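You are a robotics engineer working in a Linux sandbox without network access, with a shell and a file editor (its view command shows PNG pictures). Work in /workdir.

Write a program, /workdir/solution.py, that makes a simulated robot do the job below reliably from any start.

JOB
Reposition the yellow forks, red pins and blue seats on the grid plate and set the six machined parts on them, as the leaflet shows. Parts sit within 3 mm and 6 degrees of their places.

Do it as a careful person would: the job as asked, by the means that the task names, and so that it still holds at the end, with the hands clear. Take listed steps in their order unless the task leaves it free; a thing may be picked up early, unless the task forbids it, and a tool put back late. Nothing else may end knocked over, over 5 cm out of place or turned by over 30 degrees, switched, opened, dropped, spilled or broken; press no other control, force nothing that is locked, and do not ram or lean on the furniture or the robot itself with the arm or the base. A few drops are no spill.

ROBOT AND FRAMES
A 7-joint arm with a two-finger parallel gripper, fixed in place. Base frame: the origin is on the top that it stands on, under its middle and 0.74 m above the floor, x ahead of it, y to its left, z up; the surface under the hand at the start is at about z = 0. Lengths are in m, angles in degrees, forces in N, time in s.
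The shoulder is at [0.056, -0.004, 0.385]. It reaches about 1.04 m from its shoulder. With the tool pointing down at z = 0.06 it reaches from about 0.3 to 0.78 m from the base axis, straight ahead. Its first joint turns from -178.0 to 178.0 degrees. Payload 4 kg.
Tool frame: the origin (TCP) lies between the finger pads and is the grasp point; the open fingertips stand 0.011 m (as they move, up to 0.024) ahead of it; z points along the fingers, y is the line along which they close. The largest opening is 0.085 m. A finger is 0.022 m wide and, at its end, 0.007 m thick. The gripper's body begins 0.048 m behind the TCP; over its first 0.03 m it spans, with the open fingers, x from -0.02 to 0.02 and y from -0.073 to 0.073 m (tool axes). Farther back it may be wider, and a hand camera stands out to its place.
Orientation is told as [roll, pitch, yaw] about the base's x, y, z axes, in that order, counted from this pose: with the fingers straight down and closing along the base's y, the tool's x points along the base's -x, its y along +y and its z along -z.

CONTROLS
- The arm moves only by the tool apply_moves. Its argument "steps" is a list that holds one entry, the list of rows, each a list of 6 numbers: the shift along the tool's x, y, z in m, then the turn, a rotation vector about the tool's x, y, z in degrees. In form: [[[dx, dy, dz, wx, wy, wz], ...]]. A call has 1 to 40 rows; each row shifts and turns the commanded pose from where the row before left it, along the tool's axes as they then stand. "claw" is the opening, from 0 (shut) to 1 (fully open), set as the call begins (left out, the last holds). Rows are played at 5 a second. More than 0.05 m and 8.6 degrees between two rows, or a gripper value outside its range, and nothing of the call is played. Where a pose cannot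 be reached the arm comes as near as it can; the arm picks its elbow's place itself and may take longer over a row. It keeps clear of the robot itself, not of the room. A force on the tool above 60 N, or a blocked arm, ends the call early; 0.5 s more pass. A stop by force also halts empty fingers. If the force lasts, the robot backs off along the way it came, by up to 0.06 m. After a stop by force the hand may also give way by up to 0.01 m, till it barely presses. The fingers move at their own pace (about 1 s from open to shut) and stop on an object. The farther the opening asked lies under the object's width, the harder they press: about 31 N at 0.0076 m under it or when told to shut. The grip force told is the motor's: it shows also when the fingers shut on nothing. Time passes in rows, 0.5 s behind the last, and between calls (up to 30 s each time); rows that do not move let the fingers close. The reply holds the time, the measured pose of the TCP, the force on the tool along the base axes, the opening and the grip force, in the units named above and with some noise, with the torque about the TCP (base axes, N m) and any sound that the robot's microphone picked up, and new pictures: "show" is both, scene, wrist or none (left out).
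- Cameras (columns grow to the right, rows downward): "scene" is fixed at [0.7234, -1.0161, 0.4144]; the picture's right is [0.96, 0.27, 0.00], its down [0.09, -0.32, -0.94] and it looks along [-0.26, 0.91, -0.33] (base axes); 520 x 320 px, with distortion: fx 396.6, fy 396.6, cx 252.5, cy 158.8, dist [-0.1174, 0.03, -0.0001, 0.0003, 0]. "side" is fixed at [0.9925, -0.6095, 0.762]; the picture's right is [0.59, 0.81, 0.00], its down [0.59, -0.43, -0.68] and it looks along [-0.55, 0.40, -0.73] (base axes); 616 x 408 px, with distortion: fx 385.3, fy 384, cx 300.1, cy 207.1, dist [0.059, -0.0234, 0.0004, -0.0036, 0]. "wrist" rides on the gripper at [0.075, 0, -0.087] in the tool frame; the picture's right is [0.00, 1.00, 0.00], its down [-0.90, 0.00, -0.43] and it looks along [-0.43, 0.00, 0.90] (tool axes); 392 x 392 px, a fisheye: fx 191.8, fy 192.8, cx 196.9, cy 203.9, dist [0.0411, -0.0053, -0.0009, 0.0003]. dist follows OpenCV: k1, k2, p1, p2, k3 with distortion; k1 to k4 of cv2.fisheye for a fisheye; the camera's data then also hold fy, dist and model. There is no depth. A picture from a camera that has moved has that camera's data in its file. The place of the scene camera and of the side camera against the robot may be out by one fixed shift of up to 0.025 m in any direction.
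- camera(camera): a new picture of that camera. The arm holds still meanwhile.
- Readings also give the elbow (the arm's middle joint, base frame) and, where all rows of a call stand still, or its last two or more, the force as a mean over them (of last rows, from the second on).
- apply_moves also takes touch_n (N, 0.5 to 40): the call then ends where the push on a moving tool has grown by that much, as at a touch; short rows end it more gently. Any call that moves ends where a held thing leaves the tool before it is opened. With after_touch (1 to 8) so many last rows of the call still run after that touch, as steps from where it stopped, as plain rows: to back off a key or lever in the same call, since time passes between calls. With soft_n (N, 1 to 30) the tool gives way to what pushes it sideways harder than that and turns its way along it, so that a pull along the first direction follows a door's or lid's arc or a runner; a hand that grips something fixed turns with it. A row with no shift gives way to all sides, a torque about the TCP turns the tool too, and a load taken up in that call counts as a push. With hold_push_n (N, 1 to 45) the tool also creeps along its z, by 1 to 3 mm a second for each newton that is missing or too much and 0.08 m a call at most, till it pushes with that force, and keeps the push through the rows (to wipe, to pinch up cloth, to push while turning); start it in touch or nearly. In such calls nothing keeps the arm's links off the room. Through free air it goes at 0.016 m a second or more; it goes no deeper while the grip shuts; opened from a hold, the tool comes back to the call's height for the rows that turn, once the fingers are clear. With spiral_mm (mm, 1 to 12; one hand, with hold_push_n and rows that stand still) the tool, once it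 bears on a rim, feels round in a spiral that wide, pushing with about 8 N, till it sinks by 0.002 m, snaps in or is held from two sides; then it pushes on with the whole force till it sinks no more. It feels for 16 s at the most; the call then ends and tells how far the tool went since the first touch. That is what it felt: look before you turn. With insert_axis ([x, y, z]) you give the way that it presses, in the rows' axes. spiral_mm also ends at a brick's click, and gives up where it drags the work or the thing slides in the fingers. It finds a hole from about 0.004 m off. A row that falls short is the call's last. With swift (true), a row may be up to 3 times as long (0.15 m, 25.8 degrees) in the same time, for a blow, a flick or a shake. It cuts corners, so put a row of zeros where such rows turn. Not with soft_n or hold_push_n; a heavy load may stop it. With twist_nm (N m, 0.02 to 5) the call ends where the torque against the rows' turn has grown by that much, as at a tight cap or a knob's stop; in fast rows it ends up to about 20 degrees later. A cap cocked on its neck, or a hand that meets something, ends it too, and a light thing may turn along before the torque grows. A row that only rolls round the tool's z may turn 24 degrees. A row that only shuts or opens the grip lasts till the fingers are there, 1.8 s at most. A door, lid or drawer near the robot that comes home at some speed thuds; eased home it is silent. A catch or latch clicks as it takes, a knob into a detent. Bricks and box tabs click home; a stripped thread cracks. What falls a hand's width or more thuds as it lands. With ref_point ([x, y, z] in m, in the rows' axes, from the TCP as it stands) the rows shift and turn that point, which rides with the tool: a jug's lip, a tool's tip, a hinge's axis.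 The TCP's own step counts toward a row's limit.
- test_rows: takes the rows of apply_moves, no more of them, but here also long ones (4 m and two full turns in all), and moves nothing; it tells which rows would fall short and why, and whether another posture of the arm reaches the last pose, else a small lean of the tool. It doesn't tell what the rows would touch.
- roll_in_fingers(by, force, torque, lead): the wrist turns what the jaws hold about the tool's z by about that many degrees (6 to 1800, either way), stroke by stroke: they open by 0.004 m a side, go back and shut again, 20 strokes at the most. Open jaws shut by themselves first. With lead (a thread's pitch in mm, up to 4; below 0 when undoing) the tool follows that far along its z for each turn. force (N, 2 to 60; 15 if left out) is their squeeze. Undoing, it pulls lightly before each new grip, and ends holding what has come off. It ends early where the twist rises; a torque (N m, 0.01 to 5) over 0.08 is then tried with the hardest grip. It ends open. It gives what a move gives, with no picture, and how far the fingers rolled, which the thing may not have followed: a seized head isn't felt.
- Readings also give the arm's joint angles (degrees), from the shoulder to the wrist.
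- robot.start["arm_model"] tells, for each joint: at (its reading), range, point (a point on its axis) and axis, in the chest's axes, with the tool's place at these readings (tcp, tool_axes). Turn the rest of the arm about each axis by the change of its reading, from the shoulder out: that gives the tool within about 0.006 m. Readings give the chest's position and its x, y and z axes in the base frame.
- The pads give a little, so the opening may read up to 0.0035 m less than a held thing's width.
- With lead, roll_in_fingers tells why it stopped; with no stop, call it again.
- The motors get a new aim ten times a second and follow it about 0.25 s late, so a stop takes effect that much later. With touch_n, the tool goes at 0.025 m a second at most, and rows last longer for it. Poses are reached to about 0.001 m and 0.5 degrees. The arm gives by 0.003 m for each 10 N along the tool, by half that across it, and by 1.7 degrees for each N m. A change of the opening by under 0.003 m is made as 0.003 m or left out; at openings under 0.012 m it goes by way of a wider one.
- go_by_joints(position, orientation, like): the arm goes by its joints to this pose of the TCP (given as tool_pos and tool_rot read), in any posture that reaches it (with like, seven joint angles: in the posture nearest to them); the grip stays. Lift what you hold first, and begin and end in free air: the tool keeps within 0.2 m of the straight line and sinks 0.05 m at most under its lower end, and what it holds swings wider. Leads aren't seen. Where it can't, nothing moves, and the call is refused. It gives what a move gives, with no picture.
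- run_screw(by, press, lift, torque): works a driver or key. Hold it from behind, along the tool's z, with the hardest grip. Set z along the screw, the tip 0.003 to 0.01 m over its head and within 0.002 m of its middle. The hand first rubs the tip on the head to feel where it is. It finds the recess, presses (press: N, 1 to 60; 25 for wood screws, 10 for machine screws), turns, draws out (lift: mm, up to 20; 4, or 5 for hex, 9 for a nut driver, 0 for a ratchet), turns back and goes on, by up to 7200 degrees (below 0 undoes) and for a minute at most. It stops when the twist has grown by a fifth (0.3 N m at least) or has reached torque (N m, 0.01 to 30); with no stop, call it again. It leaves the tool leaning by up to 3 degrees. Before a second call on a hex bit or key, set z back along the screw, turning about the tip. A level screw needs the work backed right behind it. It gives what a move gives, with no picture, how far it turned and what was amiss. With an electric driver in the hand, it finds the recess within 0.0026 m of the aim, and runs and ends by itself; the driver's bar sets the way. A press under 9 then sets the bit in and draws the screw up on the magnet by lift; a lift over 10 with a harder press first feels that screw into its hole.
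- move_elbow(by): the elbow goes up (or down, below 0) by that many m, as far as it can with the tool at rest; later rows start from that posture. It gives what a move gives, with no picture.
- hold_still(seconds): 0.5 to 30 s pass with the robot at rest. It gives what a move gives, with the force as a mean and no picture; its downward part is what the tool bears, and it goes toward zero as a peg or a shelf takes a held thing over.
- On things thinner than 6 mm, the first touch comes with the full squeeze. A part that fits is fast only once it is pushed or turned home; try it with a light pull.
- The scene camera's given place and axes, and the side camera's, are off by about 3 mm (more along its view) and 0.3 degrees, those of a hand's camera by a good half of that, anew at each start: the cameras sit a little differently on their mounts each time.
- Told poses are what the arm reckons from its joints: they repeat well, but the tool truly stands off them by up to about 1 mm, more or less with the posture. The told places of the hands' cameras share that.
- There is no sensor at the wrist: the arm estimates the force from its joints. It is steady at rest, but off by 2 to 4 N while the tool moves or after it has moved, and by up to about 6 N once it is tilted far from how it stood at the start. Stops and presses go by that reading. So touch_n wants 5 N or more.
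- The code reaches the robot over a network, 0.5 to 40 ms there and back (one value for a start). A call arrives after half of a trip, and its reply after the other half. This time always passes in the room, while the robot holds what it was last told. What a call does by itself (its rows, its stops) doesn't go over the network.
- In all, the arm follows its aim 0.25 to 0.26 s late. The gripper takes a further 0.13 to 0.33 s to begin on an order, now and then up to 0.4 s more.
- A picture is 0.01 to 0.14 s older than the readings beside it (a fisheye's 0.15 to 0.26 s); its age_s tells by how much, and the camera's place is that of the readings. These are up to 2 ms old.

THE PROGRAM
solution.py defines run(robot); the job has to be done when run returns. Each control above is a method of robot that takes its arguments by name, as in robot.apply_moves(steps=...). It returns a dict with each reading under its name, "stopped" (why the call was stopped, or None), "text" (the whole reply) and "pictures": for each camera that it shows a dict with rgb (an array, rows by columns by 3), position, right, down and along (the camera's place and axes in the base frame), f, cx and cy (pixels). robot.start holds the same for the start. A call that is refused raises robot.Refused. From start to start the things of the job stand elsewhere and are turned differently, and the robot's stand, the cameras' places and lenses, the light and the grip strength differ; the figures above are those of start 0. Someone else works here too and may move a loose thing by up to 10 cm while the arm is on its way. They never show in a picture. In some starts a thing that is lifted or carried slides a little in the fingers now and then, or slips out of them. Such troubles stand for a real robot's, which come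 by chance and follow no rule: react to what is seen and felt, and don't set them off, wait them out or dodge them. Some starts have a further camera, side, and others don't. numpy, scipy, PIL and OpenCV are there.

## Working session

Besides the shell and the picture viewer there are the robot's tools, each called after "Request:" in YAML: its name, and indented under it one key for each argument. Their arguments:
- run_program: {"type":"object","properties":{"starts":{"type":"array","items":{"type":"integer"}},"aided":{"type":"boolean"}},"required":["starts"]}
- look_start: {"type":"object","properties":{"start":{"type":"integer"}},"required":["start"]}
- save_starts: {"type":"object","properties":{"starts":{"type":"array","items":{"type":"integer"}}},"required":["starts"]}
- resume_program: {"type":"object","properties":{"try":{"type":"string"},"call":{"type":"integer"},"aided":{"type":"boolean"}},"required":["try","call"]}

Start 0 reads:
time_s: 0.0
tool_pos: [0.4127, -0.3767, 0.2773]
tool_rot: [0.0, 0.0, 0.1]
force: [0.0, 0.0, 0.0]
moment: [0.0, 0.0, 0.0]
gripper_width: 0.0851
grasp_force: 0.1
joint angles: [-44.3, 34.3, 4.4, 83.4, -2.8, 62.5, -130.7]
elbow: [0.2259, -0.17, 0.7319]
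chest position: [-0.0, 0.0, 0.3848]
chest axes: [[1.0, -0.0002, 0.0], [0.0002, 1.0, 0.0], [0.0, 0.0, 1.0]]
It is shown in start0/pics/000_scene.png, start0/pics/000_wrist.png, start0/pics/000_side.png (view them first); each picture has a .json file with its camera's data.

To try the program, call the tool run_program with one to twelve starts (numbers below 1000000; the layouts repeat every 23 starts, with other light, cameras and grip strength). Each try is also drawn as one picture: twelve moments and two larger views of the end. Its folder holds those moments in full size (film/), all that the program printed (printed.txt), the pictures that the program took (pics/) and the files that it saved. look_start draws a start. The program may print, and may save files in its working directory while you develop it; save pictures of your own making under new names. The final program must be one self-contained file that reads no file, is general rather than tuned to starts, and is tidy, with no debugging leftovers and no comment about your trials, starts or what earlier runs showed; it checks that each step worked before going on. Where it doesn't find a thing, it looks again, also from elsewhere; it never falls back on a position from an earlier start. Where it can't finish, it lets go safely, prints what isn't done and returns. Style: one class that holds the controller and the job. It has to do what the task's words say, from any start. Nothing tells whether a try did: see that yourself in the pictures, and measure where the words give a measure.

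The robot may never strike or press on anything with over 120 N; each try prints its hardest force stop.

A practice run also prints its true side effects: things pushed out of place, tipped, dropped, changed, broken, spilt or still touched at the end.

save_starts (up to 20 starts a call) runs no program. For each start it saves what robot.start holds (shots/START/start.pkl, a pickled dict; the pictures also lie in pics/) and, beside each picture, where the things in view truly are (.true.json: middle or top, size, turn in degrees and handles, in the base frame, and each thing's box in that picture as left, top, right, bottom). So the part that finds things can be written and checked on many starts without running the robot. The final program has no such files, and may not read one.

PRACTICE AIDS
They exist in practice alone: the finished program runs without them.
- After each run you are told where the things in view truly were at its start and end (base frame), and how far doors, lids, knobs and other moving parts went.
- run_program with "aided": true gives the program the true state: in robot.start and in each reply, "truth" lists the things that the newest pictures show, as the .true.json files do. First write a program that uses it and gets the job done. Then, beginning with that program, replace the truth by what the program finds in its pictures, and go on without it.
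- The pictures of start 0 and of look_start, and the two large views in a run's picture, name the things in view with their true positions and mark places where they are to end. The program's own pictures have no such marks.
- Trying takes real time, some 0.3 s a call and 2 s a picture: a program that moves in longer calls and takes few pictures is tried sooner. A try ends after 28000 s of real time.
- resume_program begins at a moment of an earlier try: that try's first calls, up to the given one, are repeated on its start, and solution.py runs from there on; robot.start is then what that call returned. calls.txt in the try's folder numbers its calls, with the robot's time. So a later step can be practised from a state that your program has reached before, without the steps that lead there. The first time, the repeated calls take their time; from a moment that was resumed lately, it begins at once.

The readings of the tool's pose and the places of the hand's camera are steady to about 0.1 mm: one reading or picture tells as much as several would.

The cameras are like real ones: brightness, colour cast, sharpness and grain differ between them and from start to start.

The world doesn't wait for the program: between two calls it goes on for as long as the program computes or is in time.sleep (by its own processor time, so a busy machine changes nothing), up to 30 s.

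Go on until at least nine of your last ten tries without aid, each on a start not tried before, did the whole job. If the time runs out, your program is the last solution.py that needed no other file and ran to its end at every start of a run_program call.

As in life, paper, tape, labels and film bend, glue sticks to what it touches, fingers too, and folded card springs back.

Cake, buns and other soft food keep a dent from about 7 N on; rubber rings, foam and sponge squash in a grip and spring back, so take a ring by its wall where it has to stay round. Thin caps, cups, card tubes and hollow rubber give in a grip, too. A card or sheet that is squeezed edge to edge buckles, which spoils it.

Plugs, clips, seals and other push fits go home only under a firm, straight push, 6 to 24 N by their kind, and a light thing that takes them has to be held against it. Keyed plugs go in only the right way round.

```bash
cd /workdir; ls -laR . | head -60; cat start0/pics/*.json; nproc; free -g; python3 -V
```

```text
.:
total 16
drwxr-xr-x  4 agent agent 4096 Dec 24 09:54 .
drwxr-xr-x 22 root  root  4096 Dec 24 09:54 ..
drwxr-xr-x  2 agent agent 4096 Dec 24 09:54 pics
drwxr-xr-x  3 agent agent 4096 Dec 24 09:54 start0

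./pics:
total 8
drwxr-xr-x 2 agent agent 4096 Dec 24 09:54 .
drwxr-xr-x 4 agent agent 4096 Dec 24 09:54 ..

./start0:
total 12
drwxr-xr-x 3 agent agent 4096 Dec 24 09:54 .
drwxr-xr-x 4 agent agent 4096 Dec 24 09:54 ..
drwxr-xr-x 2 agent agent 4096 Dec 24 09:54 pics

./start0/pics:
total 800
drwxr-xr-x 2 agent agent   4096 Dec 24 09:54 .
drwxr-xr-x 3 agent agent   4096 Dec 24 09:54 ..
-rw-r--r-- 1 agent agent    274 Jan  1  1970 000_scene.json
-rw-r--r-- 1 agent agent 246068 Jan  1  1970 000_scene.png
-rw-r--r-- 1 agent agent    272 Jan  1  1970 000_side.json
-rw-r--r-- 1 agent agent 335564 Jan  1  1970 000_side.png
-rw-r--r-- 1 agent agent    273 Jan  1  1970 000_wrist.json
-rw-r--r-- 1 agent agent 211408 Jan  1  1970 000_wrist.png
{"position": [0.7234, -1.0161, 0.4144], "right": [0.9626, 0.2709, 0.0], "down": [0.089, -0.3162, -0.9445], "along": [-0.2559, 0.9092, -0.3285], "f": 396.6, "cx": 252.5, "cy": 158.8, "fy": 396.6, "dist": [-0.1174, 0.03, -0.0001, 0.0003, 0], "model": "radial", "age_s": 0.048}{"position": [0.9925, -0.6095, 0.762], "right": [0.588, 0.8089, 0.0], "down": [0.5929, -0.431, -0.6802], "along": [-0.5502, 0.3999, -0.733], "f": 385.3, "cx": 300.1, "cy": 207.1, "fy": 384.0, "dist": [0.059, -0.0234, 0.0004, -0.0036, 0], "model": "radial", "age_s": 0.028}{"position": [0.3379, -0.3768, 0.3642], "right": [-0.0008, 1.0, 0.0001], "down": [0.9023, 0.0007, 0.4312], "along": [0.4312, 0.0005, -0.9023], "f": 191.8, "cx": 196.9, "cy": 203.9, "fy": 192.8, "dist": [0.0411, -0.0053, -0.0009, 0.0003], "model": "fisheye", "age_s": 0.185}2
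               total        used        free      shared  buff/cache   available
Mem:               3           0           3           0           0           3
Swap:              0           0           0
Python 3.13.15
```

View /workdir/start0/pics/000_scene.png

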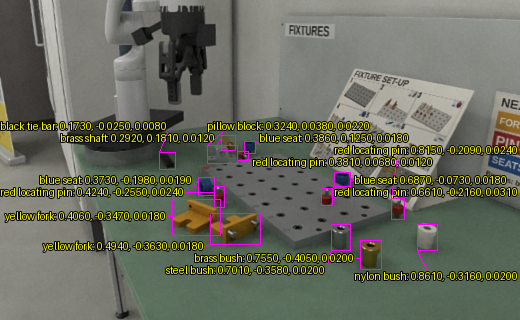

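View /workdir/start0/pics/000_wrist.png

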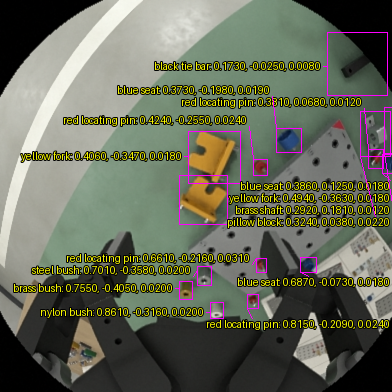

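View /workdir/start0/pics/000_side.png

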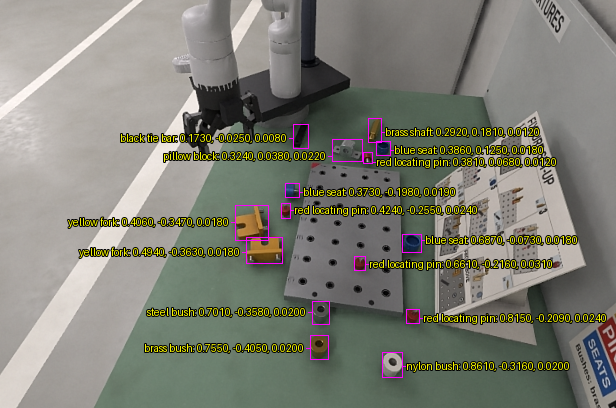

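Request:
save_starts:
  starts: [0,1,2,3,4,5,6,7,8,9,10,11]

```text
shots/0: start.pkl, pics/000_scene.true.json, pics/000_wrist.true.json, pics/000_side.true.json
shots/1: start.pkl, pics/000_scene.true.json, pics/000_wrist.true.json, pics/000_side.true.json
shots/2: start.pkl, pics/000_scene.true.json, pics/000_wrist.true.json, pics/000_side.true.json
shots/3: start.pkl, pics/000_scene.true.json, pics/000_wrist.true.json, pics/000_side.true.json
shots/4: start.pkl, pics/000_scene.true.json, pics/000_wrist.true.json, pics/000_side.true.json
shots/5: start.pkl, pics/000_scene.true.json, pics/000_wrist.true.json, pics/000_side.true.json
shots/6: start.pkl, pics/000_scene.true.json, pics/000_wrist.true.json, pics/000_side.true.json
shots/7: start.pkl, pics/000_scene.true.json, pics/000_wrist.true.json, pics/000_side.true.json
shots/8: start.pkl, pics/000_scene.true.json, pics/000_wrist.true.json, pics/000_side.true.json
shots/9: start.pkl, pics/000_scene.true.json, pics/000_wrist.true.json, pics/000_side.true.json
shots/10: start.pkl, pics/000_scene.true.json, pics/000_wrist.true.json, pics/000_side.true.json
shots/11: start.pkl, pics/000_scene.true.json, pics/000_wrist.true.json, pics/000_side.true.json
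```

Request:
look_start:
  start: 1

```text
time_s: 0.0
tool_pos: [0.4335, -0.3272, 0.3022]
tool_rot: [0.0, 0.0, -0.1]
force: [0.0, 0.0, 0.0]
moment: [0.0, 0.0, 0.0]
gripper_width: 0.0851
grasp_force: 0.1
joint angles: [-36.2, 30.4, 8.1, 85.4, -4.5, 64.6, -134.9]
elbow: [0.2292, -0.1311, 0.747]
chest position: [0.0001, 0.0001, 0.3849]
chest axes: [[1.0, -0.0002, 0.0], [0.0002, 1.0, 0.0], [0.0, 0.0, 1.0]]
pictures: runs/002_start1/pics/000_scene.png, runs/002_start1/pics/000_wrist.png, runs/002_start1/pics/000_side.png
```

```bash
cd /workdir; cat shots/0/pics/000_side.true.json; echo; python3 -c "
import pickle
s=pickle.load(open('shots/0/start.pkl','rb'))
for k,v in s.items():
    if k=='pictures':
        for c,p in v.items(): print(c,{kk:(vv if kk!='rgb' else vv.shape) for kk,vv in p.items()})
    else: print(k,v)
"; ls shots/0/pics; pip list 2>/dev/null
```

```text
{"time_s": 0.0, "things": [{"name": "yellow fork", "centre": [0.406, -0.347, 0.018], "size": [0.08, 0.036, 0.075], "yaw": 158.0, "tilt": 90, "foot_top_z": [0.0, 0.036], "box": [235, 205, 268, 240]}, {"name": "yellow fork", "centre": [0.494, -0.363, 0.018], "size": [0.08, 0.036, 0.075], "yaw": 58.0, "tilt": 90, "foot_top_z": [0.0, 0.036], "box": [246, 237, 282, 263]}, {"name": "red locating pin", "centre": [0.661, -0.216, 0.031], "size": [0.024, 0.024, 0.047], "yaw": -60.0, "tilt": 0, "foot_top_z": [0.007, 0.054], "box": [354, 256, 365, 270]}, {"name": "red locating pin", "centre": [0.381, 0.068, 0.012], "size": [0.024, 0.024, 0.047], "yaw": 53.0, "tilt": 90, "foot_top_z": [-0.002, 0.026], "box": [363, 152, 372, 163]}, {"name": "red locating pin", "centre": [0.424, -0.255, 0.024], "size": [0.024, 0.024, 0.047], "yaw": 0.0, "tilt": 0, "foot_top_z": [0.0, 0.047], "box": [281, 203, 290, 218]}, {"name": "red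 locating pin", "centre": [0.815, -0.209, 0.024], "size": [0.024, 0.024, 0.047], "yaw": 173.0, "tilt": 0, "foot_top_z": [0.0, 0.047], "box": [406, 309, 419, 323]}, {"name": "blue seat", "centre": [0.386, 0.125, 0.018], "size": [0.038, 0.038, 0.036], "yaw": 133.0, "tilt": 0, "foot_top_z": [0.0, 0.036], "box": [376, 141, 390, 155]}, {"name": "blue seat", "centre": [0.687, -0.073, 0.018], "size": [0.038, 0.038, 0.036], "yaw": 69.0, "tilt": 0, "foot_top_z": [0.0, 0.036], "box": [402, 234, 421, 252]}, {"name": "blue seat", "centre": [0.373, -0.198, 0.019], "size": [0.038, 0.038, 0.036], "yaw": 137.0, "tilt": 90, "foot_top_z": [-0.008, 0.046], "box": [285, 183, 299, 197]}, {"name": "brass shaft", "centre": [0.292, 0.181, 0.012], "size": [0.12, 0.028, 0.024], "yaw": -55.0, "tilt": 0, "foot_top_z": [0.0, 0.024], "box": [368, 118, 381, 142]}, {"name": "pillow block", "centre": [0.324, 0.038, 0.022], "size": [0.084, 0.032, 0.044], "yaw": 30.0, "tilt": 0, "foot_top_z": [0.0, 0.044], "box": [332, 139, 362, 161]}, {"name": "black tie bar", "centre": [0.173, -0.025, 0.008], "size": [0.108, 0.022, 0.015], "yaw": -50.0, "tilt": 0, "foot_top_z": [0.0, 0.015], "box": [293, 124, 308, 148]}, {"name": "brass bush", "centre": [0.755, -0.405, 0.02], "size": [0.034, 0.034, 0.039], "yaw": -8.0, "tilt": 0, "foot_top_z": [0.0, 0.039], "box": [310, 335, 328, 359]}, {"name": "steel bush", "centre": [0.701, -0.358, 0.02], "size": [0.034, 0.034, 0.039], "yaw": 176.0, "tilt": 0, "foot_top_z": [0.0, 0.039], "box": [312, 301, 329, 324]}, {"name": "nylon bush", "centre": [0.861, -0.316, 0.02], "size": [0.034, 0.034, 0.039], "yaw": -75.0, "tilt": 0, "foot_top_z": [0.0, 0.039], "box": [382, 352, 402, 377]}]}
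stopped None
text time_s: 0.0
tool_pos: [0.4127, -0.3767, 0.2773]
tool_rot: [0.0, 0.0, 0.1]
force: [0.0, 0.0, 0.0]
moment: [0.0, 0.0, 0.0]
gripper_width: 0.0851
grasp_force: 0.1
joint angles: [-44.3, 34.3, 4.4, 83.4, -2.8, 62.5, -130.7]
elbow: [0.2259, -0.17, 0.7319]
chest position: [-0.0, 0.0, 0.3848]
chest axes: [[1.0, -0.0002, 0.0], [0.0002, 1.0, 0.0], [0.0, 0.0, 1.0]]
time_s 0.0
tool_pos [0.4127, -0.3767, 0.2773]
tool_rot [0.0, 0.0, 0.1]
force [0.0, 0.0, 0.0]
moment [0.0, 0.0, 0.0]
gripper_width 0.0851
grasp_force 0.1
joint angles [-44.3, 34.3, 4.4, 83.4, -2.8, 62.5, -130.7]
elbow [0.2259, -0.17, 0.7319]
chest position [-0.0, 0.0, 0.3848]
chest axes [[1.0, -0.0002, 0.0], [0.0002, 1.0, 0.0], [0.0, 0.0, 1.0]]
scene {'position': array([ 0.7234, -1.0161,  0.4144]), 'right': array([0.9626, 0.2709, 0.    ]), 'down': array([ 0.089 , -0.3162, -0.9445]), 'along': array([-0.2559,  0.9092, -0.3285]), 'f': 396.6, 'cx': 252.5, 'cy': 158.8, 'fy': 396.6, 'dist': array([-1.174e-01,  3.000e-02, -1.000e-04,  3.000e-04,  0.000e+00]), 'model': 'radial', 'age_s': 0.048, 'rgb': (320, 520, 3)}
wrist {'position': array([ 0.3379, -0.3768,  0.3642]), 'right': array([-8.e-04,  1.e+00,  1.e-04]), 'down': array([9.023e-01, 7.000e-04, 4.312e-01]), 'along': array([ 4.312e-01,  5.000e-04, -9.023e-01]), 'f': 191.8, 'cx': 196.9, 'cy': 203.9, 'fy': 192.8, 'dist': array([ 0.0411, -0.0053, -0.0009,  0.0003]), 'model': 'fisheye', 'age_s': 0.185, 'rgb': (392, 392, 3)}
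side {'position': array([ 0.9925, -0.6095,  0.762 ]), 'right': array([0.588 , 0.8089, 0.    ]), 'down': array([ 0.5929, -0.431 , -0.6802]), 'along': array([-0.5502,  0.3999, -0.733 ]), 'f': 385.3, 'cx': 300.1, 'cy': 207.1, 'fy': 384.0, 'dist': array([ 0.059 , -0.0234,  0.0004, -0.0036,  0.    ]), 'model': 'radial', 'age_s': 0.028, 'rgb': (408, 616, 3)}
arm_model {'at': [-44.3, 34.26, 4.43, 83.36, -2.8, 62.47, -130.66], 'range': [[-175.0, 175.0], [-126.0, 126.0], [-175.0, 175.0], [2.0, 145.0], [-175.0, 175.0], [-117.0, 117.0], [-175.0, 175.0]], 'point': [[0.06, 0.0, -0.1283], [0.0562, -0.0038, 0.0], [0.1365, -0.0911, 0.1739], [0.226, -0.1696, 0.3475], [0.3514, -0.3054, 0.251], [0.4128, -0.3765, 0.202], [0.413, -0.3764, 0.0346]], 'axis': [[0.0, 0.0, 1.0], [0.6985, 0.7156, 0.0], [-0.4029, 0.3932, -0.8265], [0.7421, 0.6689, -0.0435], [-0.5788, 0.6721, 0.4619], [0.7577, 0.6526, -0.0002], [-0.0001, 0.0004, 1.0]], 'slides': [False, False, False, False, False, False, False], 'tcp': [0.413, -0.3765, -0.1075], 'tool_axes': [[-1.0, -0.0015, -0.0001], [-0.0015, 1.0, -0.0004], [0.0001, -0.0004, -1.0]]}
000_scene.json
000_scene.png
000_scene.true.json
000_side.json
000_side.png
000_side.true.json
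000_wrist.json
000_wrist.png
000_wrist.true.json
```

View /workdir/runs/002_start1/pics/000_side.png

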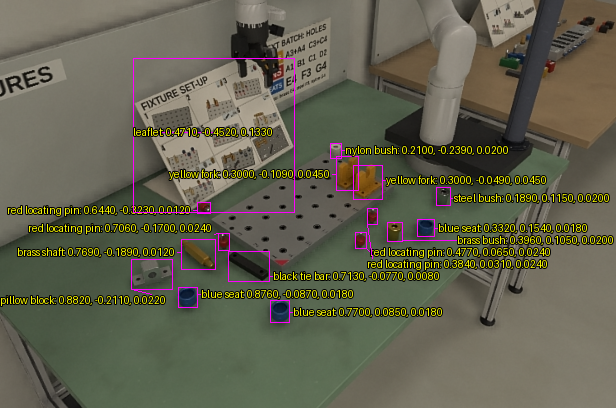

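```bash
cd /workdir; mkdir -p v; cat > mont.py <<'E'
import pickle,sys,cv2,numpy as np
def load(n): return pickle.load(open(f'shots/{n}/start.pkl','rb'))
for cam in ['scene','side','wrist']:
    ims=[]
    for n in range(12):
        s=load(n)
        if cam in s['pictures']:
            im=s['pictures'][cam]['rgb'][...,::-1].copy()
            cv2.putText(im,str(n),(5,20),0,0.7,(0,0,255),2)
            ims.append(im)
            print(n,cam,im.shape,s['pictures'][cam]['position'],s['pictures'][cam]['f'],s['tool_pos'])
    H=max(i.shape[0] for i in ims);W=max(i.shape[1] for i in ims)
    c=3
    M=np.zeros((H*((len(ims)+c-1)//c),W*c,3),np.uint8)
    for k,i in enumerate(ims):
        M[k//c*H:k//c*H+i.shape[0],k%c*W:k%c*W+i.shape[1]]=i
    cv2.imwrite(f'v/m_{cam}.png',M)
E
python3 mont.py
```

```text
0 scene (320, 520, 3) [ 0.7234 -1.0161  0.4144] 396.6 [0.4127, -0.3767, 0.2773]
1 scene (320, 520, 3) [1.3128 0.3975 0.3263] 396.6 [0.4335, -0.3272, 0.3022]
2 scene (320, 520, 3) [1.1306 0.8366 0.5481] 374.0 [0.5422, -0.0358, 0.2515]
3 scene (320, 520, 3) [1.3503 0.6412 0.4347] 395.3 [0.4736, 0.1751, 0.3341]
4 scene (320, 520, 3) [-0.2067  0.7802  0.3521] 396.6 [0.3069, 0.4482, 0.2419]
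5 scene (320, 520, 3) [ 1.0653 -0.359   0.4188] 368.8 [0.2229, 0.4337, 0.2509]
6 scene (320, 520, 3) [ 1.471  -0.1657  0.473 ] 396.6 [0.5615, 0.0011, 0.32]
7 scene (320, 520, 3) [0.6093 1.0913 0.3909] 396.6 [0.373, 0.3953, 0.2442]
8 scene (320, 520, 3) [-0.262  -0.6899  0.4287] 396.6 [0.5104, -0.2469, 0.325]
9 scene (320, 520, 3) [ 1.6173 -0.4585  0.6213] 396.6 [0.5242, -0.1437, 0.2836]
10 scene (320, 520, 3) [-0.2288  0.6406  0.3749] 388.8 [0.2787, 0.3777, 0.2579]
11 scene (320, 520, 3) [-0.1909  0.7153  0.3035] 396.6 [0.3994, 0.1788, 0.2517]
0 side (408, 616, 3) [ 0.9925 -0.6095  0.762 ] 385.3 [0.4127, -0.3767, 0.2773]
1 side (408, 616, 3) [1.2994 0.6377 0.9073] 554.2 [0.4335, -0.3272, 0.3022]
2 side (408, 616, 3) [-0.0986  0.7656  0.7921] 412.6 [0.5422, -0.0358, 0.2515]
3 side (408, 616, 3) [0.9321 0.6814 0.9669] 482.6 [0.4736, 0.1751, 0.3341]
4 side (408, 616, 3) [1.2136 0.4383 0.6898] 437.2 [0.3069, 0.4482, 0.2419]
5 side (408, 616, 3) [ 0.953  -0.3364  1.1645] 554.2 [0.2229, 0.4337, 0.2509]
6 side (408, 616, 3) [ 1.427  -0.6181  0.9044] 554.2 [0.5615, 0.0011, 0.32]
7 side (408, 616, 3) [0.7832 1.6084 1.0268] 554.2 [0.373, 0.3953, 0.2442]
8 side (408, 616, 3) [-0.1883 -0.9289  0.9814] 554.2 [0.5104, -0.2469, 0.325]
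9 side (408, 616, 3) [ 1.4967 -0.7665  1.2429] 554.2 [0.5242, -0.1437, 0.2836]
10 side (408, 616, 3) [1.1088 0.661  1.1516] 554.2 [0.2787, 0.3777, 0.2579]
11 side (408, 616, 3) [1.0769 0.7989 0.6423] 523.9 [0.3994, 0.1788, 0.2517]
0 wrist (392, 392, 3) [ 0.3379 -0.3768  0.3642] 191.8 [0.4127, -0.3767, 0.2773]
1 wrist (392, 392, 3) [ 0.3583 -0.327   0.3892] 191.8 [0.4335, -0.3272, 0.3022]
2 wrist (392, 392, 3) [ 0.4673 -0.0358  0.3386] 191.8 [0.5422, -0.0358, 0.2515]
3 wrist (392, 392, 3) [0.3985 0.1753 0.4215] 191.8 [0.4736, 0.1751, 0.3341]
4 wrist (392, 392, 3) [0.2318 0.4484 0.3289] 191.8 [0.3069, 0.4482, 0.2419]
5 wrist (392, 392, 3) [0.1477 0.4336 0.338 ] 191.8 [0.2229, 0.4337, 0.2509]
6 wrist (392, 392, 3) [0.4861 0.001  0.407 ] 191.8 [0.5615, 0.0011, 0.32]
7 wrist (392, 392, 3) [0.298  0.3952 0.3311] 191.8 [0.373, 0.3953, 0.2442]
8 wrist (392, 392, 3) [ 0.4351 -0.247   0.412 ] 191.8 [0.5104, -0.2469, 0.325]
9 wrist (392, 392, 3) [ 0.4492 -0.1436  0.3705] 191.8 [0.5242, -0.1437, 0.2836]
10 wrist (392, 392, 3) [0.2035 0.3776 0.3449] 191.8 [0.2787, 0.3777, 0.2579]
11 wrist (392, 392, 3) [0.3241 0.1788 0.3387] 191.8 [0.3994, 0.1788, 0.2517]
```

View /workdir/v/m_scene.png

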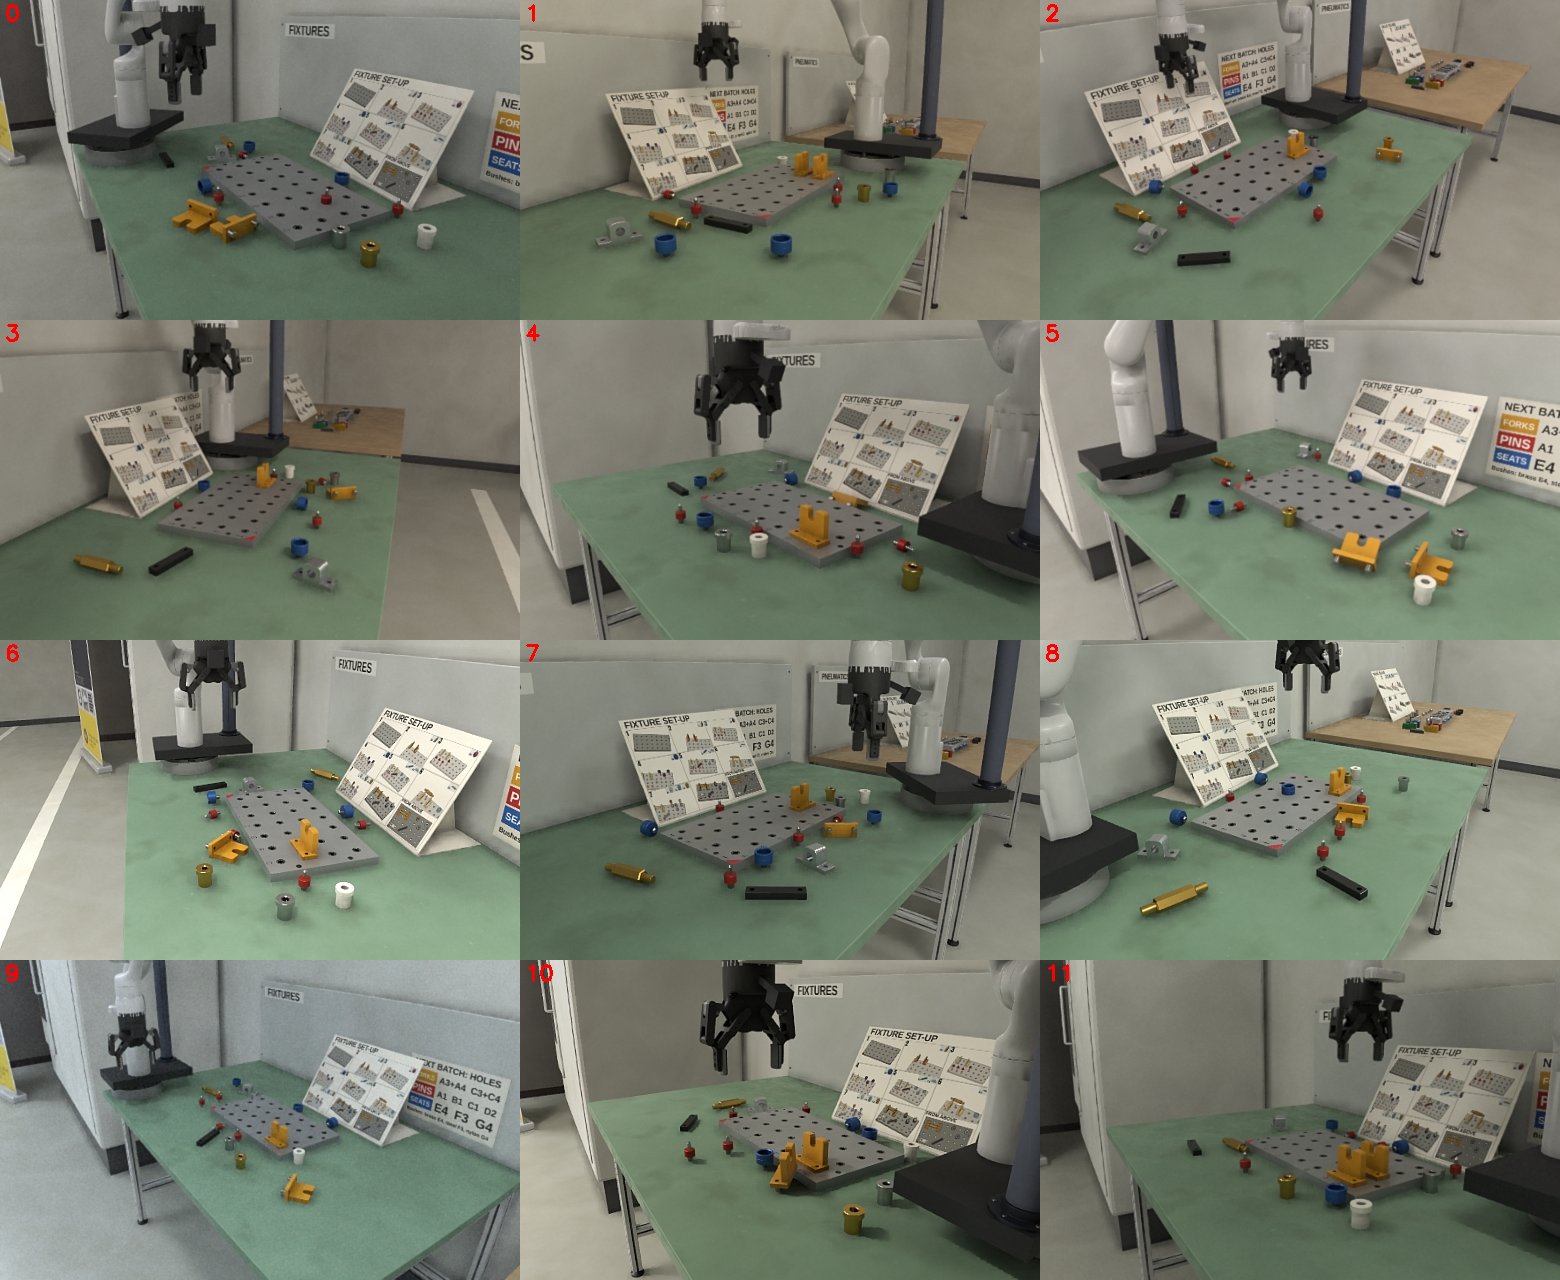

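View /workdir/v/m_side.png

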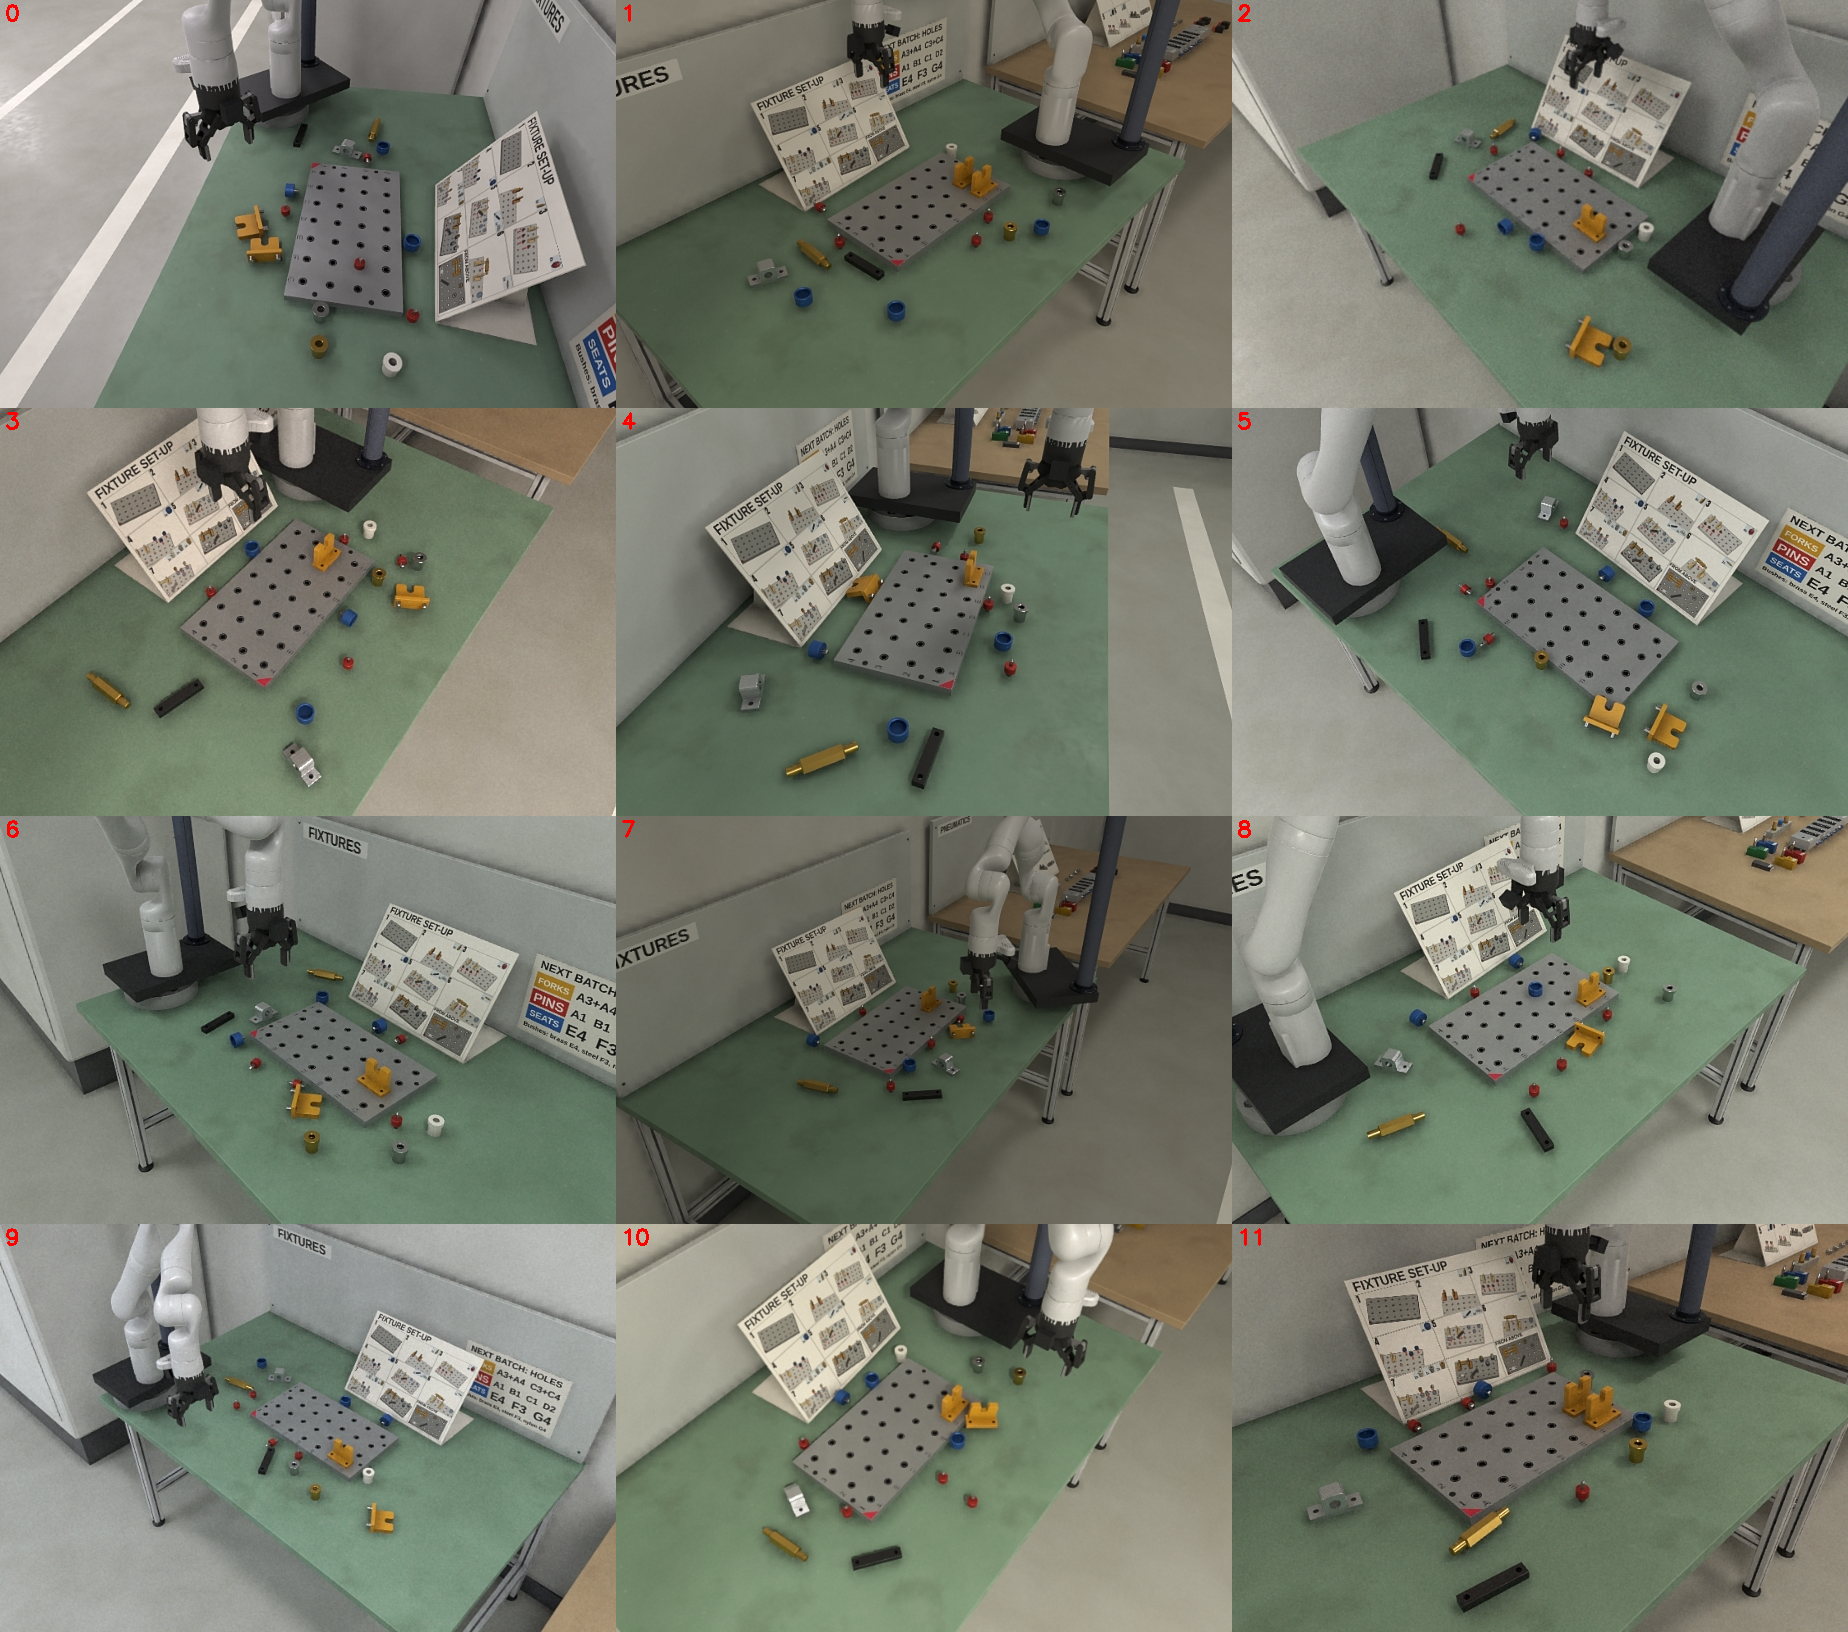

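Request:
save_starts:
  starts: [12,13,14,15,16,17,18,19,20,21,22]

```text
shots/12: start.pkl, pics/000_scene.true.json, pics/000_wrist.true.json, pics/000_side.true.json
shots/13: start.pkl, pics/000_scene.true.json, pics/000_wrist.true.json, pics/000_side.true.json
shots/14: start.pkl, pics/000_scene.true.json, pics/000_wrist.true.json, pics/000_side.true.json
shots/15: start.pkl, pics/000_scene.true.json, pics/000_wrist.true.json, pics/000_side.true.json
shots/16: start.pkl, pics/000_scene.true.json, pics/000_wrist.true.json, pics/000_side.true.json
shots/17: start.pkl, pics/000_scene.true.json, pics/000_wrist.true.json, pics/000_side.true.json
shots/18: start.pkl, pics/000_scene.true.json, pics/000_wrist.true.json, pics/000_side.true.json
shots/19: start.pkl, pics/000_scene.true.json, pics/000_wrist.true.json, pics/000_side.true.json
shots/20: start.pkl, pics/000_scene.true.json, pics/000_wrist.true.json, pics/000_side.true.json
shots/21: start.pkl, pics/000_scene.true.json, pics/000_wrist.true.json, pics/000_side.true.json
shots/22: start.pkl, pics/000_scene.true.json, pics/000_wrist.true.json, pics/000_side.true.json
```

```bash
cd /workdir; cat > truth.py <<'E'
import json,glob,pickle,numpy as np
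def load(n): return pickle.load(open(f'shots/{n}/start.pkl','rb'))
def things(n):
    out={}
    for f in glob.glob(f'shots/{n}/pics/*.true.json'):
        for t in json.load(open(f))['things']:
            out[(t['name'],tuple(t.get('centre',t.get('top'))))]=t
    return sorted(out.values(),key=lambda t:t['name'])
if __name__=='__main__':
    import sys
    for n in map(int,sys.argv[1:]):
        print('==',n)
        for t in things(n): print('  ',{k:v for k,v in t.items() if k!='box'})
E
python3 truth.py 1 5 8
```

```text
== 1
   {'name': 'black tie bar', 'centre': [0.713, -0.077, 0.008], 'size': [0.108, 0.022, 0.015], 'yaw': 94.0, 'tilt': 0, 'foot_top_z': [0.0, 0.015]}
   {'name': 'blue seat', 'centre': [0.876, -0.087, 0.018], 'size': [0.038, 0.038, 0.036], 'yaw': -148.0, 'tilt': 0, 'foot_top_z': [0.0, 0.036]}
   {'name': 'blue seat', 'centre': [0.77, 0.085, 0.018], 'size': [0.038, 0.038, 0.036], 'yaw': 151.0, 'tilt': 0, 'foot_top_z': [0.0, 0.036]}
   {'name': 'blue seat', 'centre': [0.332, 0.154, 0.018], 'size': [0.038, 0.038, 0.036], 'yaw': 172.0, 'tilt': 0, 'foot_top_z': [0.0, 0.036]}
   {'name': 'brass bush', 'centre': [0.396, 0.105, 0.02], 'size': [0.034, 0.034, 0.039], 'yaw': 91.0, 'tilt': 0, 'foot_top_z': [0.0, 0.039]}
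   {'name': 'brass shaft', 'centre': [0.769, -0.189, 0.012], 'size': [0.12, 0.028, 0.024], 'yaw': -94.0, 'tilt': 0, 'foot_top_z': [0.0, 0.024]}
   {'name': 'leaflet', 'centre': [0.471, -0.452, 0.133], 'size': [0.42, 0.193, 0.265], 'yaw': -177.0, 'tilt': 0, 'foot_top_z': [0.0, 0.265]}
   {'name': 'nylon bush', 'centre': [0.21, -0.239, 0.02], 'size': [0.034, 0.034, 0.039], 'yaw': 143.0, 'tilt': 0, 'foot_top_z': [0.0, 0.039]}
   {'name': 'pillow block', 'centre': [0.882, -0.211, 0.022], 'size': [0.084, 0.032, 0.044], 'yaw': 157.0, 'tilt': 0, 'foot_top_z': [0.0, 0.044]}
   {'name': 'red locating pin', 'centre': [0.706, -0.17, 0.024], 'size': [0.024, 0.024, 0.047], 'yaw': 17.0, 'tilt': 0, 'foot_top_z': [0.0, 0.047]}
   {'name': 'red locating pin', 'centre': [0.477, 0.065, 0.024], 'size': [0.024, 0.024, 0.047], 'yaw': 94.0, 'tilt': 0, 'foot_top_z': [0.0, 0.047]}
   {'name': 'red locating pin', 'centre': [0.384, 0.031, 0.024], 'size': [0.024, 0.024, 0.047], 'yaw': 28.0, 'tilt': 0, 'foot_top_z': [0.0, 0.047]}
   {'name': 'red locating pin', 'centre': [0.644, -0.323, 0.012], 'size': [0.024, 0.024, 0.047], 'yaw': 0.0, 'tilt': 90, 'foot_top_z': [-0.005, 0.029]}
   {'name': 'steel bush', 'centre': [0.189, 0.115, 0.02], 'size': [0.034, 0.034, 0.039], 'yaw': 44.0, 'tilt': 0, 'foot_top_z': [0.0, 0.039]}
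   {'name': 'yellow fork', 'centre': [0.3, -0.049, 0.045], 'size': [0.08, 0.036, 0.075], 'yaw': 180.0, 'tilt': 0, 'foot_top_z': [0.007, 0.082]}
   {'name': 'yellow fork', 'centre': [0.3, -0.109, 0.045], 'size': [0.08, 0.036, 0.075], 'yaw': 180.0, 'tilt': 0, 'foot_top_z': [0.007, 0.082]}
== 5
   {'name': 'black tie bar', 'centre': [0.262, 0.003, 0.008], 'size': [0.108, 0.022, 0.015], 'yaw': 143.0, 'tilt': 0, 'foot_top_z': [0.0, 0.015]}
   {'name': 'blue seat', 'centre': [0.606, 0.432, 0.018], 'size': [0.038, 0.038, 0.036], 'yaw': 33.0, 'tilt': 0, 'foot_top_z': [0.0, 0.036]}
   {'name': 'blue seat', 'centre': [0.366, 0.051, 0.018], 'size': [0.038, 0.038, 0.036], 'yaw': 54.0, 'tilt': 0, 'foot_top_z': [0.0, 0.036]}
   {'name': 'blue seat', 'centre': [0.462, 0.449, 0.019], 'size': [0.038, 0.038, 0.036], 'yaw': -2.0, 'tilt': 90, 'foot_top_z': [-0.004, 0.041]}
   {'name': 'brass bush', 'centre': [0.515, 0.146, 0.02], 'size': [0.034, 0.034, 0.039], 'yaw': -161.0, 'tilt': 0, 'foot_top_z': [0.0, 0.039]}
   {'name': 'brass shaft', 'centre': [0.075, 0.261, 0.012], 'size': [0.12, 0.028, 0.024], 'yaw': 1.0, 'tilt': 0, 'foot_top_z': [0.0, 0.024]}
   {'name': 'leaflet', 'centre': [0.519, 0.6, 0.133], 'size': [0.42, 0.193, 0.265], 'yaw': -4.0, 'tilt': 0, 'foot_top_z': [0.0, 0.265]}
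   {'name': 'nylon bush', 'centre': [0.855, 0.128, 0.02], 'size': [0.034, 0.034, 0.039], 'yaw': 168.0, 'tilt': 0, 'foot_top_z': [0.0, 0.039]}
   {'name': 'pillow block', 'centre': [0.187, 0.533, 0.022], 'size': [0.084, 0.032, 0.044], 'yaw': -71.0, 'tilt': 0, 'foot_top_z': [0.0, 0.044]}
   {'name': 'red locating pin', 'centre': [0.263, 0.513, 0.024], 'size': [0.024, 0.024, 0.047], 'yaw': -46.0, 'tilt': 0, 'foot_top_z': [0.0, 0.047]}
   {'name': 'red locating pin', 'centre': [0.225, 0.171, 0.012], 'size': [0.024, 0.024, 0.047], 'yaw': -90.0, 'tilt': 90, 'foot_top_z': [-0.002, 0.026]}
   {'name': 'red locating pin', 'centre': [0.378, 0.104, 0.012], 'size': [0.024, 0.024, 0.047], 'yaw': 0.0, 'tilt': 90, 'foot_top_z': [-0.005, 0.028]}
   {'name': 'red locating pin', 'centre': [0.264, 0.225, 0.024], 'size': [0.024, 0.024, 0.047], 'yaw': 42.0, 'tilt': 0, 'foot_top_z': [0.0, 0.047]}
   {'name': 'steel bush', 'centre': [0.826, 0.33, 0.02], 'size': [0.034, 0.034, 0.039], 'yaw': 16.0, 'tilt': 0, 'foot_top_z': [0.0, 0.039]}
   {'name': 'yellow fork', 'centre': [0.823, 0.212, 0.018], 'size': [0.08, 0.036, 0.075], 'yaw': -77.0, 'tilt': 90, 'foot_top_z': [0.0, 0.036]}
   {'name': 'yellow fork', 'centre': [0.714, 0.136, 0.028], 'size': [0.08, 0.036, 0.075], 'yaw': 19.0, 'tilt': 59, 'foot_top_z': [-0.007, 0.063]}
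== 8
   {'name': 'black tie bar', 'centre': [0.311, -0.445, 0.008], 'size': [0.108, 0.022, 0.015], 'yaw': -106.0, 'tilt': 0, 'foot_top_z': [0.0, 0.015]}
   {'name': 'blue seat', 'centre': [0.331, -0.004, 0.019], 'size': [0.038, 0.038, 0.036], 'yaw': 5.0, 'tilt': 90, 'foot_top_z': [-0.001, 0.039]}
   {'name': 'blue seat', 'centre': [0.669, -0.002, 0.019], 'size': [0.038, 0.038, 0.036], 'yaw': 1.0, 'tilt': 88, 'foot_top_z': [-0.008, 0.046]}
   {'name': 'blue seat', 'centre': [0.61, -0.135, 0.025], 'size': [0.038, 0.038, 0.036], 'yaw': 0.0, 'tilt': 0, 'foot_top_z': [0.007, 0.043]}
   {'name': 'brass bush', 'centre': [0.803, -0.222, 0.02], 'size': [0.034, 0.034, 0.039], 'yaw': 128.0, 'tilt': 0, 'foot_top_z': [0.0, 0.039]}
   {'name': 'brass shaft', 'centre': [0.106, -0.233, 0.012], 'size': [0.12, 0.028, 0.024], 'yaw': -18.0, 'tilt': 0, 'foot_top_z': [0.0, 0.024]}
   {'name': 'nylon bush', 'centre': [0.873, -0.22, 0.02], 'size': [0.034, 0.034, 0.039], 'yaw': -24.0, 'tilt': 0, 'foot_top_z': [0.0, 0.039]}
   {'name': 'pillow block', 'centre': [0.2, -0.078, 0.022], 'size': [0.084, 0.032, 0.044], 'yaw': 117.0, 'tilt': 0, 'foot_top_z': [0.0, 0.044]}
   {'name': 'red locating pin', 'centre': [0.372, -0.373, 0.024], 'size': [0.024, 0.024, 0.047], 'yaw': 150.0, 'tilt': 0, 'foot_top_z': [0.0, 0.047]}
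   {'name': 'red locating pin', 'centre': [0.495, -0.022, 0.024], 'size': [0.024, 0.024, 0.047], 'yaw': 122.0, 'tilt': 0, 'foot_top_z': [0.0, 0.047]}
   {'name': 'red locating pin', 'centre': [0.68, -0.324, 0.024], 'size': [0.024, 0.024, 0.047], 'yaw': -90.0, 'tilt': 0, 'foot_top_z': [0.0, 0.047]}
   {'name': 'red locating pin', 'centre': [0.473, -0.361, 0.024], 'size': [0.024, 0.024, 0.047], 'yaw': 49.0, 'tilt': 0, 'foot_top_z': [0.0, 0.047]}
   {'name': 'steel bush', 'centre': [0.862, -0.382, 0.02], 'size': [0.034, 0.034, 0.039], 'yaw': -142.0, 'tilt': 0, 'foot_top_z': [0.0, 0.039]}
   {'name': 'yellow fork', 'centre': [0.7, -0.251, 0.045], 'size': [0.08, 0.036, 0.075], 'yaw': 0.0, 'tilt': 0, 'foot_top_z': [0.007, 0.082]}
   {'name': 'yellow fork', 'centre': [0.578, -0.34, 0.018], 'size': [0.08, 0.036, 0.075], 'yaw': 103.0, 'tilt': 90, 'foot_top_z': [0.0, 0.036]}
```

```bash
cd /workdir; cat > base_ex.py <<'E'
import numpy as np, cv2, pickle
from scipy.spatial.transform import Rotation as Rot
R0=np.diag([-1.,1,-1])
def rpy2R(r): return Rot.from_euler('xyz',r,degrees=True).as_matrix()@R0
def R2rpy(R): return Rot.from_matrix(R@R0.T).as_euler('xyz',degrees=True)
CAMP=np.array([0.075,0,-0.087])
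CAMR=np.array([[0,1,0],[-0.9023,0,-0.4312],[-0.4312,0,0.9023]]).T
class B:
    def __init__(s,robot):
        s.r=robot; s.last=robot.start; s.p=np.array(s.last['tool_pos']); s.R=rpy2R(s.last['tool_rot']); s.log=[]
    def sync(s):
        s.p=np.array(s.last['tool_pos']); s.R=rpy2R(s.last['tool_rot'])
    def joints(s,p,R,**k):
        s.last=s.r.go_by_joints(position=list(map(float,p)),orientation=list(map(float,R2rpy(R))),**k); s.sync()
    def move(s,p,R=None,step=0.04,**k):
        R=s.R if R is None else R; p=np.array(p,float)
        rv=Rot.from_matrix(s.R.T@R).as_rotvec()
        n=max(1,int(np.ceil(np.linalg.norm(p-s.p)/step)),int(np.ceil(np.degrees(np.linalg.norm(rv))/8)))
        rows=[];Rc=s.R
        for i in range(n):
            rows.append([float(x) for x in list(Rc.T@(p-s.p)/n)+list(np.degrees(rv)/n)]); Rc=Rc@Rot.from_rotvec(rv/n).as_matrix()
        s.last=s.r.apply_moves(steps=[rows],**k)
        s.p=p;s.R=R
        if s.last['stopped']: print('STOP',s.last['stopped']); s.sync()
        return s.last
    def pic(s,name=None):
        r=s.r.camera(camera='wrist'); s.log.append((name,r)); return r
    def save(s,name='log.pkl'):
        pickle.dump(s.log,open(name,'wb'))
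def campose(cp,look,downhint=(0,0,-1)):
    a=np.array(look,float)-cp; a/=np.linalg.norm(a)
    r=np.cross(downhint,a); r/=np.linalg.norm(r); d=np.cross(a,r)
    R=np.stack([r,d,a],1)@CAMR.T
    u,_,vt=np.linalg.svd(R);R=u@vt
    return cp-R@CAMP,R
E
cat base_ex.py > solution.py; cat >> solution.py <<'E'
def run(robot):
    b=B(robot)
    print(robot.start['truth'][:2])
    c=np.array([0.471,-0.452,0.133]); a=np.radians(-177)
    ex=np.array([np.cos(a),np.sin(a),0]); ey=np.array([-np.sin(a),np.cos(a),0]); ez=np.array([0,0,1.])
    bot=c-ey*0.0965; bot[2]=0
    up=ey*0.45+ez*0.893; nrm=-ey*0.893+ez*0.45
    b.move(b.p+[0,0.15,0.05])
    for v in (0.23,0.14,0.05):
        for u in (-0.14,0,0.14):
            P=bot+ex*u+up*v
            d=nrm*0.8+ez*0.45; d/=np.linalg.norm(d)
            cp=P+d*0.14
            p,R=campose(cp,P-up*0.02,-up)
            R=R@Rot.from_euler('z',0).as_matrix()
            # tool upside-down keeps the fingers clear
            print(u,v,p,R2rpy(R))
            try:
                b.joints(p+d*0.08,R); r=b.move(p,R,claw=1,touch_n=10)
                r=b.pic((u,v)); print(r['text']); b.move(p+d*0.08)
            except robot.Refused as e: print('ref',e)
    b.save()
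E
```

```text
(no output)
```

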